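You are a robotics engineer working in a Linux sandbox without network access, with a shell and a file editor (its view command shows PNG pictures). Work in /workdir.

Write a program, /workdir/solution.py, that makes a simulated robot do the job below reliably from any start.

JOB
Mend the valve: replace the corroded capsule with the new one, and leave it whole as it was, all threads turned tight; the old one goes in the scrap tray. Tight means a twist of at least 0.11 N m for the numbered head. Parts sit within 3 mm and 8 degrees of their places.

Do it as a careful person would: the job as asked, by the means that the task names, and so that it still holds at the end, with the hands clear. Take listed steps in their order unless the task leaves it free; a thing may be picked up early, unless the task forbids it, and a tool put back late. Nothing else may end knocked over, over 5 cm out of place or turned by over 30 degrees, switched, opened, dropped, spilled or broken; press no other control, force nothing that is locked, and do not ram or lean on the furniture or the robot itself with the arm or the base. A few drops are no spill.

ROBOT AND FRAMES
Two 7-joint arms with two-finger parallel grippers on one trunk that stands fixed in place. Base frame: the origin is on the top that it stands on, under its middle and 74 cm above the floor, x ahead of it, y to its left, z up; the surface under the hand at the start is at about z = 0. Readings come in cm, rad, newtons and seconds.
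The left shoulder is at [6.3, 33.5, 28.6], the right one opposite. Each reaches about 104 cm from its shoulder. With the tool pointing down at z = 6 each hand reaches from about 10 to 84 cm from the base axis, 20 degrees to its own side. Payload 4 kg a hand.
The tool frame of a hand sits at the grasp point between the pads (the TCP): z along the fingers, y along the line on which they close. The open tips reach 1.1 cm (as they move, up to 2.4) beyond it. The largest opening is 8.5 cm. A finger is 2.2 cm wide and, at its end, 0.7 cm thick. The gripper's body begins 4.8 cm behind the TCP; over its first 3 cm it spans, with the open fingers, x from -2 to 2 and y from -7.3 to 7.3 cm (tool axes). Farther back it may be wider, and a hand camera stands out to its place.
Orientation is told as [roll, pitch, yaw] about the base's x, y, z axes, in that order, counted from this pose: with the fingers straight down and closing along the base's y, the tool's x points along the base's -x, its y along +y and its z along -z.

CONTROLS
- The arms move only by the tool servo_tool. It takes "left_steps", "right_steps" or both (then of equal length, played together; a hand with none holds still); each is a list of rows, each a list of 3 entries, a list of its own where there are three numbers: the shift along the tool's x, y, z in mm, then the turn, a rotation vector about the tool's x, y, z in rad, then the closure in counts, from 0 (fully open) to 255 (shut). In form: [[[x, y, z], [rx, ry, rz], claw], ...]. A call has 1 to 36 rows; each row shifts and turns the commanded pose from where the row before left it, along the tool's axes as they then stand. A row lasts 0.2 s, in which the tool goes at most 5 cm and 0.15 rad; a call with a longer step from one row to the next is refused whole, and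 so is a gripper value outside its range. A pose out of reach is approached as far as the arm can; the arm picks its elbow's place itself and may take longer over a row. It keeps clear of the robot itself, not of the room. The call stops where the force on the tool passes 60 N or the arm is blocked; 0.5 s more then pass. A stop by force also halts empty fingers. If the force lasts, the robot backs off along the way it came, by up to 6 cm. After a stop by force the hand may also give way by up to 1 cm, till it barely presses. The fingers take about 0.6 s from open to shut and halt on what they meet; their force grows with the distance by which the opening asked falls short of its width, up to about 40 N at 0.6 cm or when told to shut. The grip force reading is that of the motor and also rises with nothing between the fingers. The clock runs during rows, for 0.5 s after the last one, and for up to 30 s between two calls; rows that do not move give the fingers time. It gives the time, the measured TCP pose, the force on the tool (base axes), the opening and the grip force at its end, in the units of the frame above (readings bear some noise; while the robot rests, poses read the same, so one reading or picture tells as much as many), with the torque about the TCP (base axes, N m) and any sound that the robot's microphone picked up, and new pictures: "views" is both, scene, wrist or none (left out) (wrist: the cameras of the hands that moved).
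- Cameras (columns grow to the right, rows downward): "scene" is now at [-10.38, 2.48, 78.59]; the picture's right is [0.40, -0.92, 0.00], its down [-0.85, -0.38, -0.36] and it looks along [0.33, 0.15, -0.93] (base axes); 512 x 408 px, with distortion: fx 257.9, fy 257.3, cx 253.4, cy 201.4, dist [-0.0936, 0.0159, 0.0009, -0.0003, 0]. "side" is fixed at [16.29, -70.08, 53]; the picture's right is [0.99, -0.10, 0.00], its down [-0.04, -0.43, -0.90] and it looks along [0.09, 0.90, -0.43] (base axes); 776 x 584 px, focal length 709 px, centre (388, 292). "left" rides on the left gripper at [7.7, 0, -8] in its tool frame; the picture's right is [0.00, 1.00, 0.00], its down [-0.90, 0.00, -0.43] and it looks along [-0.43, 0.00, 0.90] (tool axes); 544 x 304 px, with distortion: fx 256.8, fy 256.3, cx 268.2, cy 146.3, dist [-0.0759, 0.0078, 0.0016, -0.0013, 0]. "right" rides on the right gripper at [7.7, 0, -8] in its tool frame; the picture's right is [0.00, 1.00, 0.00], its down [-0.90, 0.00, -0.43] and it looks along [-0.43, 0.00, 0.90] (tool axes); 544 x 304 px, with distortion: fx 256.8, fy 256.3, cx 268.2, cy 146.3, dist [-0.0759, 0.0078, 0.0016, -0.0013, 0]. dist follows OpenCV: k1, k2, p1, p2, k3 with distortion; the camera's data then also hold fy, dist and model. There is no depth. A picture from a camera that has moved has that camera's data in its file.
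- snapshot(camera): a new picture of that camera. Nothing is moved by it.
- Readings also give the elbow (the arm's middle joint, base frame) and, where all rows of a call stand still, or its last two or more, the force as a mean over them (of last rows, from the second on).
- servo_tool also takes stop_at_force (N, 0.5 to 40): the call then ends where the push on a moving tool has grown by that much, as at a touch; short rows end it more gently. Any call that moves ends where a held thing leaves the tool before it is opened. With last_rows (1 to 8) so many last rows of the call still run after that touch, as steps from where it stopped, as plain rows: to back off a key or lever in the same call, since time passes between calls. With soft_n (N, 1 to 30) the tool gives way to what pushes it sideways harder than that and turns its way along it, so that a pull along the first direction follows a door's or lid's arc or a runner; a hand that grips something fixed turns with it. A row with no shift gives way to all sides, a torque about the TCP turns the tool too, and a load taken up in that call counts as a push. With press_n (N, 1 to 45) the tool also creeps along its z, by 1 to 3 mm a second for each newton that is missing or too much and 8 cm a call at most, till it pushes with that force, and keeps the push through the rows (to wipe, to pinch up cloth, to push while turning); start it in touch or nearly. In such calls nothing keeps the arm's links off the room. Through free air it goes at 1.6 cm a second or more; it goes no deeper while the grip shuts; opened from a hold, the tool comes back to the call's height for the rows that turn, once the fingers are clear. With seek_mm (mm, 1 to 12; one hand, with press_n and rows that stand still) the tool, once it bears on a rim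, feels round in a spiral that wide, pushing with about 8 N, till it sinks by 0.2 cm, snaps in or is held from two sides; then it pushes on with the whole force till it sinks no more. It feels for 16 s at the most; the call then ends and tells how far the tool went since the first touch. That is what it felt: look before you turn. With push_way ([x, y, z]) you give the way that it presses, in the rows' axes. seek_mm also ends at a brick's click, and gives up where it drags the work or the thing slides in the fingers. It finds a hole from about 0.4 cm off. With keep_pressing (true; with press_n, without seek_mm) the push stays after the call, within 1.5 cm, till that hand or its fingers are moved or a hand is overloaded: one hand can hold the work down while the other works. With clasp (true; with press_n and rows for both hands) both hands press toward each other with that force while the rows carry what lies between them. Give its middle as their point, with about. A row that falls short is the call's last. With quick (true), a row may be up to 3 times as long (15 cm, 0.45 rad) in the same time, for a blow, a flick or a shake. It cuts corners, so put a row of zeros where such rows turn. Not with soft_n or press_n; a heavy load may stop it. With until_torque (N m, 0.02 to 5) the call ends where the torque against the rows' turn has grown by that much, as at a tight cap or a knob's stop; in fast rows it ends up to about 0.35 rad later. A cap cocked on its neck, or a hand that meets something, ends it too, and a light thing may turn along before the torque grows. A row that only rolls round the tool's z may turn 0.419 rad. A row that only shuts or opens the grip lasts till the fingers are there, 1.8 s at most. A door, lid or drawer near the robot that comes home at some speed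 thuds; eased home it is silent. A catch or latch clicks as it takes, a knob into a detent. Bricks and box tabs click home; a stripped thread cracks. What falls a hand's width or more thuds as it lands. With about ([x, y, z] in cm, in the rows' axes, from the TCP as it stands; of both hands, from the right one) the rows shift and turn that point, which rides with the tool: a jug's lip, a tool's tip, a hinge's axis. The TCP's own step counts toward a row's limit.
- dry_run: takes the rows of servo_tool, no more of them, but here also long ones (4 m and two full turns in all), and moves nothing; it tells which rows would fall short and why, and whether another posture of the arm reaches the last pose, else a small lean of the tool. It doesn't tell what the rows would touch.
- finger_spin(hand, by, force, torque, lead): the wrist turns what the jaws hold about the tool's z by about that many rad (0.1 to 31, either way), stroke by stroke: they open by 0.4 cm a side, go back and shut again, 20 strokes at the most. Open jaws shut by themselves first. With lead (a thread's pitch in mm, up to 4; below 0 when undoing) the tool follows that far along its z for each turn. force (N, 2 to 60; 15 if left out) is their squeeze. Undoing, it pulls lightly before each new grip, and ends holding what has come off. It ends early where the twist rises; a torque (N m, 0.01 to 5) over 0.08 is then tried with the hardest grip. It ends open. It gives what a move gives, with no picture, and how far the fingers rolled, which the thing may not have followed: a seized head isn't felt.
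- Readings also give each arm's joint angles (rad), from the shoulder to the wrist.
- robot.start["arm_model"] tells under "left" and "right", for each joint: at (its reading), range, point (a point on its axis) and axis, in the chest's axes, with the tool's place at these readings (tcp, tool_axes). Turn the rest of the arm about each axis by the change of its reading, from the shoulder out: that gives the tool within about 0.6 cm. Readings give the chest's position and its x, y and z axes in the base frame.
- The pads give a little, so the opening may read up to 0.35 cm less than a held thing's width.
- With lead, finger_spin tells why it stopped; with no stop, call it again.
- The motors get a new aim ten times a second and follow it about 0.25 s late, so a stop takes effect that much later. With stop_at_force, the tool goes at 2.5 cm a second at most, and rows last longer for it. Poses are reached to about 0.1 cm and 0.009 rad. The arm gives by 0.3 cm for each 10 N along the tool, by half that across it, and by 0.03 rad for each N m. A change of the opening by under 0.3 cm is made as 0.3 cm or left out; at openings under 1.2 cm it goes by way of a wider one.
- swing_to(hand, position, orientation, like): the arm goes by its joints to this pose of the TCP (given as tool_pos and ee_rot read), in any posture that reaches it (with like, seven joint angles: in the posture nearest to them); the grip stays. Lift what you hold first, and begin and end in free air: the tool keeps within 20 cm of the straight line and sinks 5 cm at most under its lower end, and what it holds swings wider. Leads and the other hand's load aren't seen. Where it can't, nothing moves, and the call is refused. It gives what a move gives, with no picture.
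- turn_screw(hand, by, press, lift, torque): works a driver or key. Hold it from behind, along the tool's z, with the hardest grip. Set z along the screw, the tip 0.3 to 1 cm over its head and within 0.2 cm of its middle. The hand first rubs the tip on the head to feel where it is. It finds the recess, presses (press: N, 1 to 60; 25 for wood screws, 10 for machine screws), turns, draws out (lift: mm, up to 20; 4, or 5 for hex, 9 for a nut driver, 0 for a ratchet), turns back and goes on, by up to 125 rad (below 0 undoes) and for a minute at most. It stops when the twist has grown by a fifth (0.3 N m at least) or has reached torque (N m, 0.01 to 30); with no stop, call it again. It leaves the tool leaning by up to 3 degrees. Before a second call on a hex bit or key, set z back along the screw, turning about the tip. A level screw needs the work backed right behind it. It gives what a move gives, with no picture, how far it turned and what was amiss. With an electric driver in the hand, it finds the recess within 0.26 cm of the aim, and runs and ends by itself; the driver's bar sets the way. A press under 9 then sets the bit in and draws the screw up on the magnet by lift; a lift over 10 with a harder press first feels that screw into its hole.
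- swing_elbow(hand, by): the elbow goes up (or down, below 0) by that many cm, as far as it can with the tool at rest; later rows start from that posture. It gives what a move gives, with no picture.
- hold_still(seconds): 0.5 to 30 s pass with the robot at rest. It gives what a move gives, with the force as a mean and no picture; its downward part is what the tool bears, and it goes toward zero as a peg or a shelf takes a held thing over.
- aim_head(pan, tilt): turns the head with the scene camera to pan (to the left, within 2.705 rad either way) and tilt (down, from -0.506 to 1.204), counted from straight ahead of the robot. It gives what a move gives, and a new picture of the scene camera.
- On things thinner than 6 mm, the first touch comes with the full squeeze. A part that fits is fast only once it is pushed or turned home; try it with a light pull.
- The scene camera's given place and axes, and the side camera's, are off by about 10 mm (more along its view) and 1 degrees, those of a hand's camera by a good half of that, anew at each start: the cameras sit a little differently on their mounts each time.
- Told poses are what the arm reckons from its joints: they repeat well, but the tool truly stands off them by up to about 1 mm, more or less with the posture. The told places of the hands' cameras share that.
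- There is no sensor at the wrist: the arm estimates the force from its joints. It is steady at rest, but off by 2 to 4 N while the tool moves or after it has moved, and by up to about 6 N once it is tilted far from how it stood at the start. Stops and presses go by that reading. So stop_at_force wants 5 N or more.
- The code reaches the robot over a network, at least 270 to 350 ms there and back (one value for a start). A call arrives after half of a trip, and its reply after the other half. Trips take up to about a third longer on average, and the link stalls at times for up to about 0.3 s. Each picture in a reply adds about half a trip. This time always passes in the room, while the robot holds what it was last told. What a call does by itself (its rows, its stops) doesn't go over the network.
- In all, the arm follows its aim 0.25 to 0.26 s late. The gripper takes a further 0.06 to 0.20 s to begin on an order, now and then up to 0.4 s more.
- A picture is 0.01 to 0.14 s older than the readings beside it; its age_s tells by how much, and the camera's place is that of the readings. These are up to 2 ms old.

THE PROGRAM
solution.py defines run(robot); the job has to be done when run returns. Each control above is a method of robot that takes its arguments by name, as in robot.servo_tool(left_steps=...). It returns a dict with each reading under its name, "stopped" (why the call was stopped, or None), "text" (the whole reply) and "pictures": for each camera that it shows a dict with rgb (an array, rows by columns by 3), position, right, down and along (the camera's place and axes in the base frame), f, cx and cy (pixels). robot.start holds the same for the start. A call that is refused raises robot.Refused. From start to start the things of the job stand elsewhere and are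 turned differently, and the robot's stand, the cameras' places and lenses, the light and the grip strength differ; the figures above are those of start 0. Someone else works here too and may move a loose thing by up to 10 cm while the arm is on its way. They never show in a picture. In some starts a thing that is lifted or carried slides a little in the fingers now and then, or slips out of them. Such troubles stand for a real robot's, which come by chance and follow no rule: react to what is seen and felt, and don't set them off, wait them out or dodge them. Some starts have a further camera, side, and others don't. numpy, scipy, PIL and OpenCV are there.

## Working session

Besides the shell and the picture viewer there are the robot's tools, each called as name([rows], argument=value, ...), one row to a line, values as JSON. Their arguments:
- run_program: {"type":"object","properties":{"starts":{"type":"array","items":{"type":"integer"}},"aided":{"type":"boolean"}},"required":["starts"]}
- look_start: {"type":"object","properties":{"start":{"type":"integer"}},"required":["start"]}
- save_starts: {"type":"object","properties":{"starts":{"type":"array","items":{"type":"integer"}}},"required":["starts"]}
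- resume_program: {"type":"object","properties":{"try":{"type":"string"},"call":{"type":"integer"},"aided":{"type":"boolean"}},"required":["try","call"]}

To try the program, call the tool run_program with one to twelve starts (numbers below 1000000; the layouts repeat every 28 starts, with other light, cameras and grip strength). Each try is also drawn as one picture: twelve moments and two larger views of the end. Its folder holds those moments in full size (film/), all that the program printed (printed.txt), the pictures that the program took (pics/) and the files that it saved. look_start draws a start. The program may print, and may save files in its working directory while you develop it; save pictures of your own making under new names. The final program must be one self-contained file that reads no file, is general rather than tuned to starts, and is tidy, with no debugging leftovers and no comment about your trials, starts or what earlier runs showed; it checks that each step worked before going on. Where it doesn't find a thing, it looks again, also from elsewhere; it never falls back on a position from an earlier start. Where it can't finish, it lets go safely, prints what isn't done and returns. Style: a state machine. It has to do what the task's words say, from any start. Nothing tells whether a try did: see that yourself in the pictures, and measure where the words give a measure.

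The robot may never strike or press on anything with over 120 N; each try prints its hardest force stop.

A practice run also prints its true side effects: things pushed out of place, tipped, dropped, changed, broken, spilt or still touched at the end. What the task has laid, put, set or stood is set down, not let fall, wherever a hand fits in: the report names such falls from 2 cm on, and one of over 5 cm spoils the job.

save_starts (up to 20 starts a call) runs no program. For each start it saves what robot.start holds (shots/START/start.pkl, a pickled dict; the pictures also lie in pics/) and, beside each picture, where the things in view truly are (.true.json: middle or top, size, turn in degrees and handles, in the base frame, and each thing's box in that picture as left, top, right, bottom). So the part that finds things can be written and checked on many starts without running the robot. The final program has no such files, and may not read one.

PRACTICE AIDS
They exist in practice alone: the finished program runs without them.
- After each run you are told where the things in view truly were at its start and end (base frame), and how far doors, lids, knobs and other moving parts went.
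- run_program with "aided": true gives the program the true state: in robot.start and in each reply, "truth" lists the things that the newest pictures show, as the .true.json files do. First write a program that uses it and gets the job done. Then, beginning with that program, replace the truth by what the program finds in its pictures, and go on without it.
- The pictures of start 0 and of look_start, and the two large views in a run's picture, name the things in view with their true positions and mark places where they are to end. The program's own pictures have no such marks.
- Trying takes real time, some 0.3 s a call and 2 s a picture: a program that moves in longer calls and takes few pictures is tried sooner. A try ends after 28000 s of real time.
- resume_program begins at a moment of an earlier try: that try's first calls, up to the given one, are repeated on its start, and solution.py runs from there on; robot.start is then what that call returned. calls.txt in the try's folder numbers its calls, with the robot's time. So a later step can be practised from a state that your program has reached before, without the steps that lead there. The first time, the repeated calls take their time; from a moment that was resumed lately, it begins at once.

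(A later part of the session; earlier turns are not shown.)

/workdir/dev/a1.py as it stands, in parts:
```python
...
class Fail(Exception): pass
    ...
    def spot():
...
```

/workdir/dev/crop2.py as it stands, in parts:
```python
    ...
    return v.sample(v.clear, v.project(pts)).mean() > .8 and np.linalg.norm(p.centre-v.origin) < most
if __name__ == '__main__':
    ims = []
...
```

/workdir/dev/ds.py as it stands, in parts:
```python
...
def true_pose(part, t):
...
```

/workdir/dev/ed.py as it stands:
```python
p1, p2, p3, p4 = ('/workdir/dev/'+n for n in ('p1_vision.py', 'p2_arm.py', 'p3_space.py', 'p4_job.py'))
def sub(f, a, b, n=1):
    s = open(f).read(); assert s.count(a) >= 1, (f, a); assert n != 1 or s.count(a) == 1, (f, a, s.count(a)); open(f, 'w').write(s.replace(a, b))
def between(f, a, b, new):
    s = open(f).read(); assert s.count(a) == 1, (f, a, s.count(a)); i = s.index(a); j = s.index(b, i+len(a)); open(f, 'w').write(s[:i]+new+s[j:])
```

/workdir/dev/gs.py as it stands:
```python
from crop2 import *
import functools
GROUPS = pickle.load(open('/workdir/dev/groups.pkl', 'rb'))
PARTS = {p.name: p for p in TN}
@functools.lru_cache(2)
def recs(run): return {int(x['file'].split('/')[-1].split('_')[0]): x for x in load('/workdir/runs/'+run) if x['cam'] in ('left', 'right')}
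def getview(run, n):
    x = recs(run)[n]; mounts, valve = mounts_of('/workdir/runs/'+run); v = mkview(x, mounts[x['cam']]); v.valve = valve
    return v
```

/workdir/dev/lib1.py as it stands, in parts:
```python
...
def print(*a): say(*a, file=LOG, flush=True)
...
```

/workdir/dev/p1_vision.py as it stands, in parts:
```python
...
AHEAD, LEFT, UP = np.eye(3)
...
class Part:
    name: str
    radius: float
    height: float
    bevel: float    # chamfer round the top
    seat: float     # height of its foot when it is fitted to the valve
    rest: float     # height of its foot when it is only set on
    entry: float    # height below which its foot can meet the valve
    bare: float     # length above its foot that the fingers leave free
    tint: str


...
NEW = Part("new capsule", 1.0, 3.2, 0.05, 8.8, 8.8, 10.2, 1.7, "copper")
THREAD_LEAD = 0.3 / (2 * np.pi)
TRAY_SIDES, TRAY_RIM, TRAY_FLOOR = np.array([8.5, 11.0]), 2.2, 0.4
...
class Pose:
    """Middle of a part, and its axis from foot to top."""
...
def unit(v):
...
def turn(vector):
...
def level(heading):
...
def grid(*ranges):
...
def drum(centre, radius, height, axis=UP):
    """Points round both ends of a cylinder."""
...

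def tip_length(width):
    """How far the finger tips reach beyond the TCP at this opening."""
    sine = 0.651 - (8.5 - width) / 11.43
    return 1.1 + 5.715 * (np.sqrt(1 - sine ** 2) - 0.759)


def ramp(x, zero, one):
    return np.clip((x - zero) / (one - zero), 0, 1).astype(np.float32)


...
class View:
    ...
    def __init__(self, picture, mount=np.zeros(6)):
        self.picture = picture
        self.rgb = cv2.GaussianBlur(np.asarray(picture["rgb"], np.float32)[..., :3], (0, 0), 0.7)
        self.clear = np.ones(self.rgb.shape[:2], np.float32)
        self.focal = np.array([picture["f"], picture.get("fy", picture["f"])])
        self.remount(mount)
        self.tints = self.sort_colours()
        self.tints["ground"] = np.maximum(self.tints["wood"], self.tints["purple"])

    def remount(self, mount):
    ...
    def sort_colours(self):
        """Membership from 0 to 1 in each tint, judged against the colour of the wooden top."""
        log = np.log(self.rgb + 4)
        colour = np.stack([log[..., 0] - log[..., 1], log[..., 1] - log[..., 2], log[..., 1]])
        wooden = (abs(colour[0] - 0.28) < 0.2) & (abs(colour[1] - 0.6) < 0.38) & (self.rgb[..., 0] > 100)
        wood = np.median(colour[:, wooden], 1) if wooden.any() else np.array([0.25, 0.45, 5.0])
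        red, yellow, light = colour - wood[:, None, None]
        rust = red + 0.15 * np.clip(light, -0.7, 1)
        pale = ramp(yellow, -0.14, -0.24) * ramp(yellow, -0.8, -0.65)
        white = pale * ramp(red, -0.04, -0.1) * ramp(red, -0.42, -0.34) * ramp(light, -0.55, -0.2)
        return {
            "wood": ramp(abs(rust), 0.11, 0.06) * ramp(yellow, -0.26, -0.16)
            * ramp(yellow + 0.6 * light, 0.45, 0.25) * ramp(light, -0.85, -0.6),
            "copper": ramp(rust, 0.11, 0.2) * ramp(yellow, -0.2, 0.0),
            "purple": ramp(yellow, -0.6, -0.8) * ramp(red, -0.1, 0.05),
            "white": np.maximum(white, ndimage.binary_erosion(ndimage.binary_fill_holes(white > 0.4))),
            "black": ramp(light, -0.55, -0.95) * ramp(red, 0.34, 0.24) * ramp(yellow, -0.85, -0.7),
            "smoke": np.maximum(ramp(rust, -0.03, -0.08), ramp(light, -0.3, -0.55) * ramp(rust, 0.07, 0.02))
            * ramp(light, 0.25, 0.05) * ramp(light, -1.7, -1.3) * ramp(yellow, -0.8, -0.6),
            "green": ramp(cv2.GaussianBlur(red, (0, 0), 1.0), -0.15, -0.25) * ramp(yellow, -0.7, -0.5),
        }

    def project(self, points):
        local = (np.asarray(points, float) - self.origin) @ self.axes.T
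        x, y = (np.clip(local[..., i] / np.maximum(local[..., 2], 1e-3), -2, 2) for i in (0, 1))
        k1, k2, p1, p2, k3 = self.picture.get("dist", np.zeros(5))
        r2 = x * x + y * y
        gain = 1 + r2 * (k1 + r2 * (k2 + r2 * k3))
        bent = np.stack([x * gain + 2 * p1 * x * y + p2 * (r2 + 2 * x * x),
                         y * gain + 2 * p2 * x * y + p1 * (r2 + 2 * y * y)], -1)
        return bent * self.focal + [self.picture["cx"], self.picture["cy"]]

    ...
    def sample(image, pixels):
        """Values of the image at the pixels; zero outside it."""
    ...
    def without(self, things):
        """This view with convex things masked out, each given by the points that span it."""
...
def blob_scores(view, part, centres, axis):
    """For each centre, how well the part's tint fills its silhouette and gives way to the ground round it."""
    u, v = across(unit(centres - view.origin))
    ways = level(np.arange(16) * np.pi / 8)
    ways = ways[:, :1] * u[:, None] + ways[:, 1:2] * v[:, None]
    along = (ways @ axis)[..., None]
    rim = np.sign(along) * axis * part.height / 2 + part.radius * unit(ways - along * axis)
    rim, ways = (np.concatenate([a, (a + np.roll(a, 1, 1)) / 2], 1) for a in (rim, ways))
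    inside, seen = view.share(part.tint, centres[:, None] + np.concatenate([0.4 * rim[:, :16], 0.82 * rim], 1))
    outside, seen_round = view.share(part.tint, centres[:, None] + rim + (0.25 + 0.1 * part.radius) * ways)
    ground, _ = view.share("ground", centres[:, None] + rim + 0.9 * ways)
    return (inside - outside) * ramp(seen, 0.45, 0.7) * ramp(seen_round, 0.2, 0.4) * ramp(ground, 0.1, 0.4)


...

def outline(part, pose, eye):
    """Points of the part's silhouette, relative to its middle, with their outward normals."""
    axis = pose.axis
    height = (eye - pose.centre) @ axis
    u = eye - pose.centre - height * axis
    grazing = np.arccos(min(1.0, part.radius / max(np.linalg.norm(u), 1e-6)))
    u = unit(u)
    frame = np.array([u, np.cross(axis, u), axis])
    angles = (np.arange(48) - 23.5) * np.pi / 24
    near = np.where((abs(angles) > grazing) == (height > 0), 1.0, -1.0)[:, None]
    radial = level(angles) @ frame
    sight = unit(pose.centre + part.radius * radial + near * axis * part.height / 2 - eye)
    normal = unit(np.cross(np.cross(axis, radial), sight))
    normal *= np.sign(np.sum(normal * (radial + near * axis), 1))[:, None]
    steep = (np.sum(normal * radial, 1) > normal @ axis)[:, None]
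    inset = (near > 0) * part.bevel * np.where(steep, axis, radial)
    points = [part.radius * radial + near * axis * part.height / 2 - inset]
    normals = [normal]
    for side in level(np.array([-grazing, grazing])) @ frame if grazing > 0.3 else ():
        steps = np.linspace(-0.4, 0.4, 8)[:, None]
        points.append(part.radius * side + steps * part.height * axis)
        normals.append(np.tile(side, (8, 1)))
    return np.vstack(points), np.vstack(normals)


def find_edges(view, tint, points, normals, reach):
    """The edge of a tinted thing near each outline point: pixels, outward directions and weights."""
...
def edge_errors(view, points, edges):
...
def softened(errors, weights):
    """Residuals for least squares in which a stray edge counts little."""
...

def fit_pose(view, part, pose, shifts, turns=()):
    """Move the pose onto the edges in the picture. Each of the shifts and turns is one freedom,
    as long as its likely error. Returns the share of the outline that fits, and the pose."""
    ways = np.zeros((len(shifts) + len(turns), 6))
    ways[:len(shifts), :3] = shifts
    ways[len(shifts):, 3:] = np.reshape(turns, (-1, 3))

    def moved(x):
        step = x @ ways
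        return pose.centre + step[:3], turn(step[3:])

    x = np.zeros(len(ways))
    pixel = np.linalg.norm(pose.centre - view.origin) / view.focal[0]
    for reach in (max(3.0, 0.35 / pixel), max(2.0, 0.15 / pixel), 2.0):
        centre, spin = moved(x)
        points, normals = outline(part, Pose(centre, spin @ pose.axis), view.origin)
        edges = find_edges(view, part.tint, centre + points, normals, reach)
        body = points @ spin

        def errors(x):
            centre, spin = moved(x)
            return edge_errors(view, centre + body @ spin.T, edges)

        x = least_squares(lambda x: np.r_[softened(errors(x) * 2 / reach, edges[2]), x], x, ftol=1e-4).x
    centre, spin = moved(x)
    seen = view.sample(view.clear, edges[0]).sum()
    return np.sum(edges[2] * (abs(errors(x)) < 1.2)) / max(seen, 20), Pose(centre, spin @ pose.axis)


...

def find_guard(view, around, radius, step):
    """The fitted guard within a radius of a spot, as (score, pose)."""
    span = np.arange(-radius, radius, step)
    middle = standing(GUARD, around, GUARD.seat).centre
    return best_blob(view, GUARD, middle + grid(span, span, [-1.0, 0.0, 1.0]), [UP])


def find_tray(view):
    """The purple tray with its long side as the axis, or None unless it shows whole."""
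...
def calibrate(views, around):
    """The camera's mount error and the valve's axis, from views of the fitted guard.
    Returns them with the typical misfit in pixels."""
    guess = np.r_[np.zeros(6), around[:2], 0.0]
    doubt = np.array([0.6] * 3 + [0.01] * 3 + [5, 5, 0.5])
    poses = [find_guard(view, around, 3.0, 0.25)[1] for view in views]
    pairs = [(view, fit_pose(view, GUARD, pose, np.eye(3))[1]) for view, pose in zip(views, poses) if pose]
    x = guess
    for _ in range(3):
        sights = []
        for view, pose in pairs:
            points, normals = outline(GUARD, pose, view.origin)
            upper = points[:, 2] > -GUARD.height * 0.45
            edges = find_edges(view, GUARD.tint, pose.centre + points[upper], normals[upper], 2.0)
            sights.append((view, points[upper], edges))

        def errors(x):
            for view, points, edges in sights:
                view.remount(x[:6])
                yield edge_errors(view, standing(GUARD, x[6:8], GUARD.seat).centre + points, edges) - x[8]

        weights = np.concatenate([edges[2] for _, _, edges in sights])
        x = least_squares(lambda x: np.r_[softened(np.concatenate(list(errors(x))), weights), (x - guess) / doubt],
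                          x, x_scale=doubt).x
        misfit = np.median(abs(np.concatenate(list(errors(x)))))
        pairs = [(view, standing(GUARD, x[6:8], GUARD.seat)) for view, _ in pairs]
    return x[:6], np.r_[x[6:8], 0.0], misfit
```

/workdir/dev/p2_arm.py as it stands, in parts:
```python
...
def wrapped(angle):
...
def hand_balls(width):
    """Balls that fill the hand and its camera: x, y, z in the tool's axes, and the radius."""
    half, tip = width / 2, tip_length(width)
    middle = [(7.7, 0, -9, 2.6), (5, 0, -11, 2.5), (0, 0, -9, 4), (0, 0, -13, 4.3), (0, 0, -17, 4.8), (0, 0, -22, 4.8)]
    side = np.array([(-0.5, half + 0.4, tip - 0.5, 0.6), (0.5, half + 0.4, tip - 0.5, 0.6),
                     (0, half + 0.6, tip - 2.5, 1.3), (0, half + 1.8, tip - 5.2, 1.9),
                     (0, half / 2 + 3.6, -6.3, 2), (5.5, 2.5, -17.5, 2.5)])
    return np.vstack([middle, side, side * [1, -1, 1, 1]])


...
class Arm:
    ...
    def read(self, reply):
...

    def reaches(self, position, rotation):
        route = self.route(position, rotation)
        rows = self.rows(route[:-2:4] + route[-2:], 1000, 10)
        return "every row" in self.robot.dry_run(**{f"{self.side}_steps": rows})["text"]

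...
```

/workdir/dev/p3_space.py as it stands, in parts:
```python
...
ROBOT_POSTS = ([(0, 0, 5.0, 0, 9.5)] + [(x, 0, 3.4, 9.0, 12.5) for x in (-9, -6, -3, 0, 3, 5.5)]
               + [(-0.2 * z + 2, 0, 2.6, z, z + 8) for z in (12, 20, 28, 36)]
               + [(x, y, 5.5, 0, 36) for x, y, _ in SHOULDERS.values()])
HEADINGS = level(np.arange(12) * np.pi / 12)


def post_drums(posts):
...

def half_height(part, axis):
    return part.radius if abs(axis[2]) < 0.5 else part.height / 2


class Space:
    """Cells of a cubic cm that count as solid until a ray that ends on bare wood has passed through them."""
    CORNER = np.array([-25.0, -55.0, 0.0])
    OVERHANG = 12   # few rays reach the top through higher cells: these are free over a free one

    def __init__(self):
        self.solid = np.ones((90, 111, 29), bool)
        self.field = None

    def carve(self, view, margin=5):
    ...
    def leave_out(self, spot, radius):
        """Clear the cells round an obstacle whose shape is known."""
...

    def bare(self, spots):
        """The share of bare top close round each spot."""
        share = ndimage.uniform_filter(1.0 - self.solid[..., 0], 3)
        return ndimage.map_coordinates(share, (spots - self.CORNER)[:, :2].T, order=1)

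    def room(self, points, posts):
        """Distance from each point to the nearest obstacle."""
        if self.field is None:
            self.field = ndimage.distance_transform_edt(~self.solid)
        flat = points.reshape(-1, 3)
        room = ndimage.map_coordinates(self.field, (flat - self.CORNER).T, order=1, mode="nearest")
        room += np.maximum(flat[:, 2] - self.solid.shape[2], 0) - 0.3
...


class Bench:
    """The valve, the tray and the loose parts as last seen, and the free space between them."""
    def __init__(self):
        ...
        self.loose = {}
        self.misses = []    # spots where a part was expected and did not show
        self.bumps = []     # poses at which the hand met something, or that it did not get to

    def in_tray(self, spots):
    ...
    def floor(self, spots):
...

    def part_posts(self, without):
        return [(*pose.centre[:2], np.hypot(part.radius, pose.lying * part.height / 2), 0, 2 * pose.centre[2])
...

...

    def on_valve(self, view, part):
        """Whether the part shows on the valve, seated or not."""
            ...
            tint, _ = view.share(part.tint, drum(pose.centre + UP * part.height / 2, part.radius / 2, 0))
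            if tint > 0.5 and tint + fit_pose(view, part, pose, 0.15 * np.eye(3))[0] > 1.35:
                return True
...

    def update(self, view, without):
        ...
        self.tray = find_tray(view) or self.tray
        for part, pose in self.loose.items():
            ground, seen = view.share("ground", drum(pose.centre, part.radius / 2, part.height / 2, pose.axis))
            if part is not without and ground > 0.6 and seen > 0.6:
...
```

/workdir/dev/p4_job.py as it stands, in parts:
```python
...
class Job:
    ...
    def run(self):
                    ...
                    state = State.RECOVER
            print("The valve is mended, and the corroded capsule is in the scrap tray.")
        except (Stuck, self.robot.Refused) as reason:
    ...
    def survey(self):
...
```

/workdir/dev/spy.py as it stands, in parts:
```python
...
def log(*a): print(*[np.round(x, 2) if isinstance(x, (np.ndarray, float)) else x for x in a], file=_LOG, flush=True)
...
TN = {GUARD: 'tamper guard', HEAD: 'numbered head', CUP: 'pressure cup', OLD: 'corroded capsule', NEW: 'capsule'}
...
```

```bash
cd /workdir/dev && mkdir -p old && cp p1_vision.py p2_arm.py p3_space.py p4_job.py hook.py old/ && cat > /tmp/e.py <<'EOF'
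import sys; sys.path.insert(0, '/workdir/dev')
from ed import *
# ---- p1
between(p1, '    bare: float ', 'THREAD_LEAD', '''    depth: float    # how far the finger tips go past its middle when it stands upright
    tint: str


GUARD = Part("tamper guard", 2.8, 6.0, 0.2, 7.8, 8.1, 13.0, 0.4, "smoke")
HEAD = Part("numbered head", 2.35, 4.2, 0.25, 8.8, 9.7, 12.4, 0.9, "white")
CUP = Part("pressure cup", 1.4, 1.7, 0.05, 10.7, 10.7, 12.0, 0.65, "black")
OLD = Part("corroded capsule", 1.0, 3.2, 0.05, 8.8, 8.8, 10.2, -0.1, "green")
NEW = Part("new capsule", 1.0, 3.2, 0.05, 8.8, 8.8, 10.2, -0.1, "copper")
''')
sub(p1, '''def tip_length(width):''', '''def half_height(part, axis):
    """How high the part's middle is over its lowest point."""
    return part.radius * np.hypot(*axis[:2]) + part.height / 2 * abs(axis[2])


def tip_length(width):''')
sub(p1, '''def ramp(x, zero, one):''', '''def highest(scored):
    return max(scored, key=lambda entry: entry[0])


def ramp(x, zero, one):''')
sub(p1, '''        self.tints["ground"] = np.maximum(self.tints["wood"], self.tints["purple"])
''', '')
between(p1, '        pale = ramp(yellow', '    def project', '''        dusk = ramp(light + 1.2 * yellow, -0.6, -1.0)    # darker than wood in shadow, which turns yellower
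        woody = ramp(yellow, -0.26, -0.16) * ramp(yellow + 0.6 * light, 0.45, 0.25)
        bluish = ramp(yellow, -0.6, -0.8)
        pale = ramp(yellow, -0.14, -0.24) * ramp(yellow, -0.8, -0.65)
        white = pale * ramp(red, -0.04, -0.1) * ramp(red, -0.42, -0.34) * ramp(light, -0.55, -0.2)
        dull = np.maximum(ramp(rust, -0.03, -0.08), ramp(light, -0.3, -0.55) * ramp(rust, 0.07, 0.02))
        return {
            "wood": woody * ramp(abs(rust), 0.11, 0.06) * ramp(light, -0.85, -0.6),
            "purple": bluish * ramp(red, -0.1, 0.05),
            "ground": woody * ramp(abs(rust), 0.14, 0.08) * (1 - dusk) + bluish * ramp(red, -0.1, 0.05),
            "copper": ramp(rust, 0.11, 0.2) * ramp(yellow, -0.2, 0.0),
            "white": np.maximum(white, ndimage.binary_erosion(ndimage.binary_fill_holes(white > 0.4))),
            "black": dusk * ramp(red, 0.34, 0.24) * ramp(yellow, -0.85, -0.7),
            "smoke": dull * ramp(light, 0.25, 0.05) * ramp(light, -1.7, -1.3) * (1 - bluish)
            + bluish * ramp(light - 0.7 * yellow + 0.5 * red, -0.5, -0.75),
            "green": ramp(cv2.GaussianBlur(red, (0, 0), 1.0), -0.15, -0.25) * ramp(yellow, -0.7, -0.5),
        }

''')
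sub(p1, '''    """For each centre, how well the part's tint fills its silhouette and gives way to the ground round it."""''',
 '''    """For each centre, how well the part's tint fills its silhouette and gives way to the ground round it,
    and how well the place is in sight."""''')
between(p1, '    return (inside - outside)', 'def outline', '''    return (inside - outside) * ramp(ground, 0.1, 0.4), ramp(seen, 0.45, 0.7) * ramp(seen_round, 0.2, 0.4)


def best_blob(views, part, centres, axes, doubt=lambda centres: 0):
    """The best of the given centres and axes, as (score, pose)."""
    hints = [view.sample(cv2.blur(view.tints[part.tint] * view.clear, (5, 5)), view.project(centres)) for view in views]
    centres = centres[np.max(hints, 0) > 0.3]
    found = [(0.0, None)]
    for axis in axes if len(centres) else ():
        scores, weights = np.swapaxes([blob_scores(view, part, centres, axis) for view in views], 0, 1)
        count = np.maximum(weights.sum(0), 1) + 0.1 * (1 - weights).sum(0)
        scores = (scores * weights).sum(0) / count - doubt(centres)
        found.append((scores.max(), Pose(centres[scores.argmax()], axis)))
    return highest(found)


''')
between(p1, 'def fit_pose(', 'def find_guard', '''def fit_pose(views, part, pose, shifts, turns=()):
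    """Move the pose onto the edges in the pictures. Each of the shifts and turns is one freedom,
    as long as its likely error. Returns the share of the outline that fits, and the pose."""
    ways = np.zeros((len(shifts) + len(turns), 6))
    ways[:len(shifts), :3] = shifts
    ways[len(shifts):, 3:] = np.reshape(turns, (-1, 3))

    def moved(x):
        step = x @ ways
        return pose.centre + step[:3], turn(step[3:])

    def errors(x):
        centre, spin = moved(x)
        return np.concatenate([edge_errors(view, centre + body @ spin.T, edges) * 2 / reach
                               for view, body, edges, reach in sights])

    x = np.zeros(len(ways))
    for span, least in ((0.35, 3.0), (0.15, 2.0), (0.0, 2.0)):
        (centre, spin), sights = moved(x), []
        for view in views:
            reach = max(span * view.focal[0] / np.linalg.norm(centre - view.origin), least)
            points, normals = outline(part, Pose(centre, spin @ pose.axis), view.origin)
            sights.append((view, points @ spin, find_edges(view, part.tint, centre + points, normals, reach), reach))
        weights = np.concatenate([edges[2] for _, _, edges, _ in sights])
        x = least_squares(lambda x: np.r_[softened(errors(x), weights), x], x, ftol=1e-4).x
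    centre, spin = moved(x)
    seen = sum(view.sample(view.clear, edges[0]).sum() for view, _, edges, _ in sights)
    return np.sum(weights * (abs(errors(x)) < 1.2)) / max(seen, 20), Pose(centre, spin @ pose.axis)


def closed_top(view, part, pose):
    """Above zero if the axis seems to point to the part's closed end, below zero if to its open one."""
    side = np.sign((view.origin - pose.centre) @ pose.axis)
    near = side * pose.axis
    faces = pose.centre + np.outer([1, -1], near) * part.height / 2
    sight = unit(view.origin - faces[0])
    if part is GUARD:
        # More of the wood's colour comes through the guard at its open end.
        inward = unit(sight - (sight @ near) * near) * 0.65 * part.radius
        patches = drum(faces[0] - inward, 0.5, 0, near), drum(faces[1] + inward, 0.5, 0, near)
        far_and_near, even = patches[::-1], 1 + 0.22 * abs(near[2])
        shades = view.rgb[..., 0] - view.rgb[..., 2]
    else:
        # An open end shows a bore that is darker than its rim.
        far_and_near = [drum(faces[0], share * part.radius, 0, near) for share in (0.4, 0.88)]
        even, shades = 0.88 if part is HEAD else 0.62, view.rgb[..., 1]
    pixels = view.project(far_and_near)
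    first, second = np.maximum(np.median(view.sample(shades, pixels), 1), 0) + 4
    weight = ramp(sight @ near, 0.1, 0.4) * ramp(view.sample(view.clear, pixels).mean(), 0.7, 1.0)
    return side * weight * np.clip(np.log(first / second / even), -0.4, 0.4)


''')
sub(p1, 'far_and_near, even = patches[::-1], 1 + 0.22 * abs(near[2])\n        shades = view.rgb[..., 0] - view.rgb[..., 2]', 'even, shades = 1 + 0.22 * abs(near[2]), view.rgb[..., 0] - view.rgb[..., 2]')
sub(p1, 'patches = drum(faces[0] - inward, 0.5, 0, near), drum(faces[1] + inward, 0.5, 0, near)', 'patches = [drum(faces[1] + inward, 0.5, 0, near), drum(faces[0] - inward, 0.5, 0, near)]')
sub(p1, 'far_and_near', 'patches', 2)
sub(p1, 'best_blob(view, GUARD', 'best_blob([view], GUARD')
sub(p1, 'fit_pose(view, GUARD', 'fit_pose([view], GUARD')
# ---- p2
sub(p2, '''    middle = [(7.7, 0, -9, 2.6), (5, 0, -11, 2.5), (0, 0, -9, 4), (0, 0, -13, 4.3), (0, 0, -17, 4.8), (0, 0, -22, 4.8)]
''', '''    middle = [(7.7, 0, -9, 2.6), (5, 0, -11, 2.5), (0, 0, -9, 4), (0, 0, -13, 4.3)]
    middle += [(0, 0, z, 4.8) for z in (-17, -22, -27, -32)]
''')
sub(p2, '''    def reaches(self''', '''    def backwards(self, distance):
        return self.goal - distance * self.goal_rotation[:, 2]

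    def reaches(self''')
# ---- p3
between(p3, 'def half_height(part, axis):', 'class Space', '')
between(p3, '    def bare(self, spots):', '    def room(', '''    def bare(self, spots, width=1):
        """The share of the top that has been seen bare, in a square round each spot."""
        share = ndimage.uniform_filter(1.0 - self.solid[..., 0], width)
        return ndimage.map_coordinates(share, (spots - self.CORNER)[:, :2].T, order=1)

''')
between(p3, '    def part_posts(', '    def on_valve', '''    def others(self, part):
        return [(other, pose) for other, pose in self.loose.items() if other is not part]

    def posts(self, without):
        """Every obstacle of known shape but one part."""
        rim = grid(np.linspace(-0.5, 0.5, 9), np.linspace(-0.5, 0.5, 12))
        rim = (rim[abs(rim).max(1) == 0.5] * TRAY_SIDES) @ [np.cross(UP, self.tray.axis), self.tray.axis]
        return (ROBOT_POSTS + [(*self.valve[:2], 5.5, 0, 7), (*self.valve[:2], 3.1, 0, 14)]
                + [(x, y, 0.2, 0, TRAY_RIM) for x, y, _ in rim + self.tray.centre]
                + [(*pose.centre[:2], np.hypot(part.radius, pose.lying * part.height / 2), 0, 2 * pose.centre[2])
                   for part, pose in self.others(without)])

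    def hand_room(self, grasps, without):
        """The least gap to anything as the open hand comes down, and then forward, to each grasp."""
        balls = np.array([hand_balls(grasp.gauge + grasp.play) for grasp in grasps])
        points = np.array([[grasp.position + (ball[:, :3] - back * UP) @ grasp.rotation.T + up * UP
                            for back, up in ((0, 0), (1, 0), (3, 0), (4, 2), (4, 5))]
                           for grasp, ball in zip(grasps, balls)])
        return (self.space.room(points, self.posts(without)) - balls[:, None, :, 3]).min((1, 2))

    def parking(self, arm, part):
        """Roomy spots near the valve that the arm reaches well, each as (cost, spot), the best first."""
        spots = grid(np.arange(5, 45), np.arange(-42, 43), [0.0])
        posts = self.posts(part) + [(*position[:2], 0, 0, 1) for position, _ in self.bumps]
        room = np.minimum(self.space.room(spots, posts), self.space.room(spots + 11 * UP, posts) - 2.5)
        reach = np.linalg.norm((spots - arm.shoulder)[:, :2], axis=1)
        costs = (2 * np.maximum(7.5 - room, 0) + 20 * self.in_tray(spots) + 2 * np.maximum(31 - reach, 0)
                 + np.maximum(reach - 62, 0) + 0.2 * np.linalg.norm(spots - self.valve, axis=1))
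        choices = []
        for _ in range(12):
            choices.append((costs.min(), spots[costs.argmin()]))
            costs[np.linalg.norm(spots - choices[-1][1], axis=1) < 4] = np.inf
        return choices

    def doubt(self, spots):
        """Why a part is unlikely to be at each spot: something else stood there, or it was sought there in vain."""
        misses = sum(np.linalg.norm((spots - miss)[:, :2], axis=1) < 1.5 for miss in self.misses)
        return 0.5 * (1 - self.space.bare(spots)) + 0.15 * misses

    def sight(self, views, part, around, radius, families=([UP], HEADINGS[:6], HEADINGS[6:])):
        """The likeliest pose of the part on the top within a radius of a spot, as (score, pose).
        The best axis of each family is tried against the edges in the pictures."""
        hidden = post_drums(ROBOT_POSTS + [(*self.valve[:2], 3.3, 2, 14)])
        hidden += [drum(pose.centre, other.radius, other.height, pose.axis) for other, pose in self.others(part)]
        views = [view.without(hidden) for view in views]
        span = np.arange(-radius, radius, 0.25 if radius < 6 else 0.4)
        spots = grid(span, span, [0.0]) + around * [1, 1, 0]
        spots = spots[self.space.bare(spots, 7) > 0.4]
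        found = [(0.0, None)]
        for axes in families if len(spots) else ():
            centres = spots + UP * (self.floor(spots) + half_height(part, axes[0]))[:, None]
            blob, pose = best_blob(views, part, centres, axes, self.doubt)
            if blob > 0.25:
                edge, pose = fit_pose(views, part, pose, [AHEAD, LEFT], [0.3 * UP] * pose.lying)
                found.append((blob + edge, pose))
        score, pose = highest(found)
        return score, pose and self.right_end_up(views, part, pose)

    def right_end_up(self, views, part, pose):
        """Point the axis to the part's top. The capsules are alike at both ends."""
        thought = self.loose[part].axis if part in self.loose else UP
        evidence = 0.03 * pose.axis @ (thought + 0.2 * UP)
        if part in (OLD, NEW):
            evidence += pose.axis[2]
        elif part in self.upset:
            evidence += sum(closed_top(view, part, pose) for view in views)
        return Pose(pose.centre, np.copysign(1, evidence) * pose.axis)

    def follow(self, view, part, radius=4):
        """Take the part's place from the view, if it shows standing or lying as it is thought to."""
        pose = self.loose[part]
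        axes = [turn(angle * UP) @ pose.axis for angle in ((0, -0.25, 0.25) if pose.lying else (0,))]
        score, seen = self.sight([view], part, pose.centre, radius, [axes])
        if score > SURE:
            self.loose[part] = seen
        return score > SURE

    def gone(self, view, part):
        """Whether the view shows bare ground where the part is thought to be."""
        pose = self.loose[part]
        tint, seen = view.share(part.tint, drum(pose.centre, part.radius / 2, part.height / 2, pose.axis))
        ground, _ = view.share("ground", drum(pose.centre, part.radius / 2, part.height / 2, pose.axis))
        return ground - tint > 0.5 and seen > 0.6

''')
sub(p3, '''        tint, seen = view.share(part.tint, drum(pose.centre, part.radius / 2, part.height / 2, pose.axis))
        ground, _ = view.share("ground", drum(pose.centre, part.radius / 2, part.height / 2, pose.axis))
''', '''        core = drum(pose.centre, part.radius / 2, part.height / 2, pose.axis)
        (ground, seen), (tint, _) = view.share("ground", core), view.share(part.tint, core)
''')
sub(p3, 'fit_pose(view, part, pose, 0.15', 'fit_pose([view], part, pose, 0.15')
s = open(p3).read(); i = s.index('        for part, pose in self.loose.items():\n            ground, seen')
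open(p3, 'w').write(s[:i] + '''        for part, _ in self.others(without):
            if self.gone(view, part):
                self.follow(view, part, 12)
''')
sub(p3, 'HEADINGS = level(np.arange(12) * np.pi / 12)\n', 'HEADINGS = level(np.arange(12) * np.pi / 12)\nFAINT, SURE = 0.7, 1.2  # scores of a sighting\n')
sub(p3, '''        self.misses = [] ''', '''        self.upset = set()  # parts that may not stand upright
        self.misses = [] ''')
EOF
python /tmp/e.py && cd .. && sh dev/mk.sh && cd dev && cat > t_multi.py <<'EOF'
# single- and multi-view sights of loose parts against the truth
from gs import *
import itertools
@functools.lru_cache(2)
def bench_of(run):
    d, scene, views, mounts, valve = survey('/workdir/runs/'+run)
    b = Bench(); b.valve = valve; b.space.carve(scene, 17)
    for v in views: b.space.carve(v); b.tray = find_tray(v) or b.tray
    for x, y, radius, _, _ in ROBOT_POSTS + [(*valve[:2], 5.5, 0, 0)]: b.space.leave_out((x, y), radius + 2)
    b.upset = set(TN); return b
def others(b, v, part):
    b.loose = {}
    for o, name in TN.items():
        t = v.x['truth'].get(name)
        if o is not part and t and t['centre'][2] < 4.5: b.loose[o] = true_pose(o, t)
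    t = v.x['truth'].get('scrap tray')
def rep(s, p, centre, axis):
    if p is None: return ' none '
    ok = p.lying == (abs(axis[2]) < .5) and (abs(p.axis@axis) > .97 if p.lying else p.axis@axis > 0)
    return f'{s:.2f}{"" if ok else "X"}/{np.linalg.norm((p.centre-centre)[:2]):.1f}' + ('+-'[int(p.axis@axis < 0)] if p.lying else '')
if __name__ == '__main__':
  for (run, name, c, az), vs in GROUPS.items():
    part = PARTS[name]
    if (az > .9 and run[:3] != '027') or len(vs) < 3: continue
    b = bench_of(run)
    high = [x for x in vs if x[3][2] > 20 and np.linalg.norm((x[3]-x[1])[:2]) < 14 and abs(x[4][1]) < .1]
    if len(high) < 1: continue
    def spread(t): return min(abs(wrapped(a[4][0]-b[4][0])) for a, b in itertools.combinations(t, 2))
    trio = max(itertools.combinations(high[:25], 3), key=spread) if len(high) > 2 else high
    views = [getview(run, x[0]) for x in trio]; others(b, views[0], part); centre, axis = trio[0][1:3]
    t0 = time.time(); r = b.sight(views, part, centre, 13); t1 = time.time()-t0
    line = f'{run[:3]}_{run[9:]:3} {name[:5]} {az:4} sp {spread(trio) if len(trio) > 1 else 0:.1f} multi {rep(*r, centre, axis)} {t1:.1f}s single ' + ' '.join(rep(*b.sight([v], part, centre, 13), centre, axis) for v in views)
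    near = [x for x in vs if x[3][2] < 15 and np.linalg.norm((x[3]-x[1])[:2]) < 3][:2]
    line += ' near ' + ' '.join(rep(*b.sight([getview(run, x[0])], part, centre, 4, [[unit(axis*([1, 1, 0] if abs(axis[2]) < .5 else UP))]]), centre, axis) for x in near)
    print(line, flush=True)
EOF
python t_multi.py
```

```text
1294 lines
026_18  press -1.0 sp 0.1 multi 1.74/0.2 0.1s single 1.67/0.4 1.91/0.1 1.97/0.2 near 
026_18  press  0.0 sp 0.0 multi 1.85/0.2+ 0.1s single 1.85/0.2+ near 1.96/0.3+
026_21  numbe -0.0 sp 1.6 multi 1.95/0.0- 0.2s single 2.00/0.1- 1.96/0.1- 2.00/0.1- near 1.95/0.1+ 1.91/0.2+
027_1   new c  1.0 sp 2.0 multi 1.67/0.1 0.1s single 1.87/0.1 1.75/0.1 1.69/0.2 near 2.00/0.0
027_1   tampe  0.0 sp 1.8 multi 1.81/0.0+ 0.4s single 1.94/0.1- 1.99/0.3- 1.99/0.1+ near 
027_1   numbe  1.0 sp 0.0 multi 1.79/0.0 0.2s single 2.00/0.0 1.74/0.1 1.64/0.1 near 
027_1   press  1.0 sp 0.2 multi 1.83/0.1 0.2s single 1.94/0.1 1.76/0.2 1.89/0.1 near 
027_1   corro  0.0 sp 1.1 multi 1.48/0.1+ 0.1s single 1.63/0.4+ 1.61/0.5+ 1.62/0.2+ near 1.79/0.3+
027_1   new c  0.0 sp 0.0 multi 1.60/0.3+ 0.0s single 1.60/0.3+ near 1.63/0.0+
027_1   new c  0.0 sp 0.3 multi 1.33/0.1+ 0.1s single 1.32/0.1+ 1.34X/0.3+ 1.34/0.1+ near 
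027_1   new c  0.0 sp 1.9 multi 1.30/0.0+ 0.1s single 1.23X/0.4+ 1.27/0.3+ 1.53/0.2+ near 1.95/0.1+
027_1   new c  1.0 sp 0.0 multi 1.77/0.1 0.1s single 1.77/0.1 near 1.99/0.0
027_1   press -1.0 sp 1.7 multi 1.78/0.1 0.2s single 1.99/0.1 1.96/0.1 1.71X/0.2+ near 1.47/0.1 1.45/0.0
027_10  new c  1.0 sp 2.0 multi 1.72/0.2 0.1s single 1.85/0.2 1.77/0.1 1.78/0.1 near 
027_10  numbe  1.0 sp 1.9 multi 1.50/0.0 0.4s single 0.99X/0.7+ 1.98/0.0 1.80/0.2 near 
027_10  press  0.0 sp 0.0 multi 1.82/0.2- 0.1s single 1.82/0.2- near 1.92/0.2-
027_10  corro  1.0 sp 0.0 multi 1.59/0.1 0.1s single 1.59/0.1 1.58/0.1 1.51/0.1 near 
027_10  press -1.0 sp 2.0 multi 1.46/0.1 0.4s single 1.44/0.1 1.44X/0.3- 1.73/0.1 near 1.39/0.1
027_11  new c  1.0 sp 2.0 multi 1.81/0.1 0.1s single 1.78/0.0 1.81/0.2 1.91/0.2 near 
027_11  tampe  1.0 sp 0.2 multi 1.62/0.1 0.4s single 1.63/0.1 1.74X/0.1 1.65/0.0 near 
027_11  numbe  1.0 sp 1.3 multi 1.75/0.1 0.2s single 1.84/0.0 1.83/0.1 1.66/0.1 near 
027_11  press -1.0 sp 1.6 multi 1.20/0.0 0.2s single 1.33X/0.4- 1.06X/0.1 1.45/0.2 near 1.50/0.0 1.42/0.1
027_11  corro  1.0 sp 2.0 multi 1.43/0.0 0.2s single 1.65/0.1 1.88/0.2 1.67/0.1 near 
027_11  new c  1.0 sp 0.0 multi 1.82/0.1 0.1s single 1.86/0.1 1.78/0.1 near 1.91/0.1
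027_11  new c  1.0 sp 0.0 multi 1.72/0.1 0.1s single 1.72/0.1 near 1.96/0.1
027_2   new c  1.0 sp 1.4 multi 1.77/0.1 0.1s single 1.87/0.0 1.87/0.1 1.67/0.1 near 1.96/0.1
027_2   tampe  1.0 sp 1.6 multi 1.62/0.0 0.4s single 1.35X/1.1 1.86/0.1 1.81X/0.2 near 
027_2   numbe -0.0 sp 0.0 multi 1.91/0.1- 0.1s single 1.91/0.1- near 
027_2   press  0.1 sp 0.1 multi 1.73/0.2+ 0.1s single 1.89/0.2- 1.76/0.1+ 1.83/0.2- near 0.72/1.3+ 0.79/1.1+
027_2   corro  1.0 sp 1.5 multi 1.56/0.1 0.1s single 1.72/0.2 1.66X/1.5+ 1.73/0.1 near 
027_2   press  0.1 sp 0.0 multi 1.76/0.2+ 0.1s single 1.81/0.2+ 1.75/0.2+ 1.73/0.2+ near 1.86/0.1+ 1.86/0.1+
027_2   press  0.1 sp 1.3 multi 1.53/0.1+ 0.1s single 1.81/0.1+ 1.61/0.1+ 1.56/0.3+ near 
027_3   new c  1.0 sp 2.0 multi 1.76/0.1 0.1s single 1.85/0.2 1.79/0.1 1.70/0.1 near 1.99/0.1
027_3   tampe  1.0 sp 0.0 multi 1.70/0.0 0.1s single 1.70/0.0 near 
027_3   numbe -0.0 sp 0.3 multi 1.66/0.1+ 0.2s single 1.73/0.1- 1.63/0.1- 1.30X/0.6 near 1.50/0.2+
027_3   press  0.0 sp 1.3 multi 1.44/0.1+ 0.1s single 1.57/0.1+ 1.64/0.2+ 1.44/0.2- near 1.32/0.1+ 1.52/0.2+
027_3   corro  1.0 sp 1.9 multi 1.56/0.2 0.1s single 1.59/0.2 1.73/0.2 1.39/0.3 near 
027_3   numbe -0.0 sp 0.4 multi 1.89/0.1+ 0.2s single 1.74/0.0+ 2.00/0.1+ near 1.75/0.0+
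027_3   numbe -0.0 sp 1.9 multi 1.97/0.1- 0.2s single 2.00/0.2- 2.00/0.1- 1.99/0.2- near 1.66/0.6+ 1.70/0.1+
027_3   numbe -0.0 sp 0.4 multi 1.88/0.1+ 0.2s single 1.83/0.0+ 2.00/0.1+ near 1.76/0.0+
027_3   numbe -0.0 sp 0.3 multi 1.84/0.1+ 0.3s single 1.97/0.0+ 1.94/0.1- 1.59/0.1- near 1.64/0.1+ 1.67/0.1+
027_3   numbe -0.0 sp 0.4 multi 1.98/0.2- 0.2s single 2.00/0.2- 1.94/0.2+ near 2.00/0.1+
027_3   numbe -0.0 sp 0.0 multi 1.96/0.1- 0.2s single 1.98/0.1- 1.94/0.1+ 2.00/0.1- near 2.00/0.1+ 2.00/0.1+
027_6   new c  1.0 sp 2.0 multi 1.46/0.2 0.1s single 1.55/0.1 1.36/0.4 1.75/0.1 near 2.00/0.2
027_6   tampe -1.0 sp 0.2 multi 1.65/0.3 0.4s single 1.93/0.3 1.88/0.3 1.59/0.2 near 1.48X/0.2 1.23X/0.4
027_6   numbe  1.0 sp 0.2 multi 1.74/0.2 0.2s single 2.00/0.2 1.26X/0.2 1.97/0.2 near 1.98/0.1
027_6   press  1.0 sp 1.1 multi 1.95/0.2 0.1s single 1.95/0.2 1.95/0.3 near 
027_6   corro  1.0 sp 0.0 multi 1.63/0.1 0.2s single 1.58/0.2 1.66/0.1 1.63/0.3 near 
027_6   numbe  1.0 sp 1.8 multi 1.75/0.2 0.1s single 1.56/0.3 2.00/0.2 near 1.86/0.2
027_6   tampe  0.0 sp 0.0 multi 1.64/0.1- 0.1s single 1.64/0.1- near 1.62/0.2-
027_6   tampe  0.0 sp 0.0 multi 1.53/0.5- 0.3s single 1.76/0.3- 1.74/0.8- 1.73/0.6- near 1.59/0.3- 1.54/0.2-
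027_6   tampe  0.0 sp 0.0 multi 1.66/0.3- 0.3s single 1.81/0.2- 1.57/0.3- near 1.59/0.2-
027_8   new c  1.0 sp 2.0 multi 1.62/0.1 0.1s single 1.29/0.6 1.90/0.1 1.79/0.2 near 
027_8   tampe -0.3 sp 1.5 multi 1.15X/0.2+ 0.4s single 1.35X/0.4+ 1.23X/0.3+ 1.43X/0.4+ near 1.03X/0.1+ 0.89X/0.5+
027_9   new c  1.0 sp 1.3 multi 1.37/0.0 0.1s single 1.85/0.0  none  1.14/0.2 near 
```

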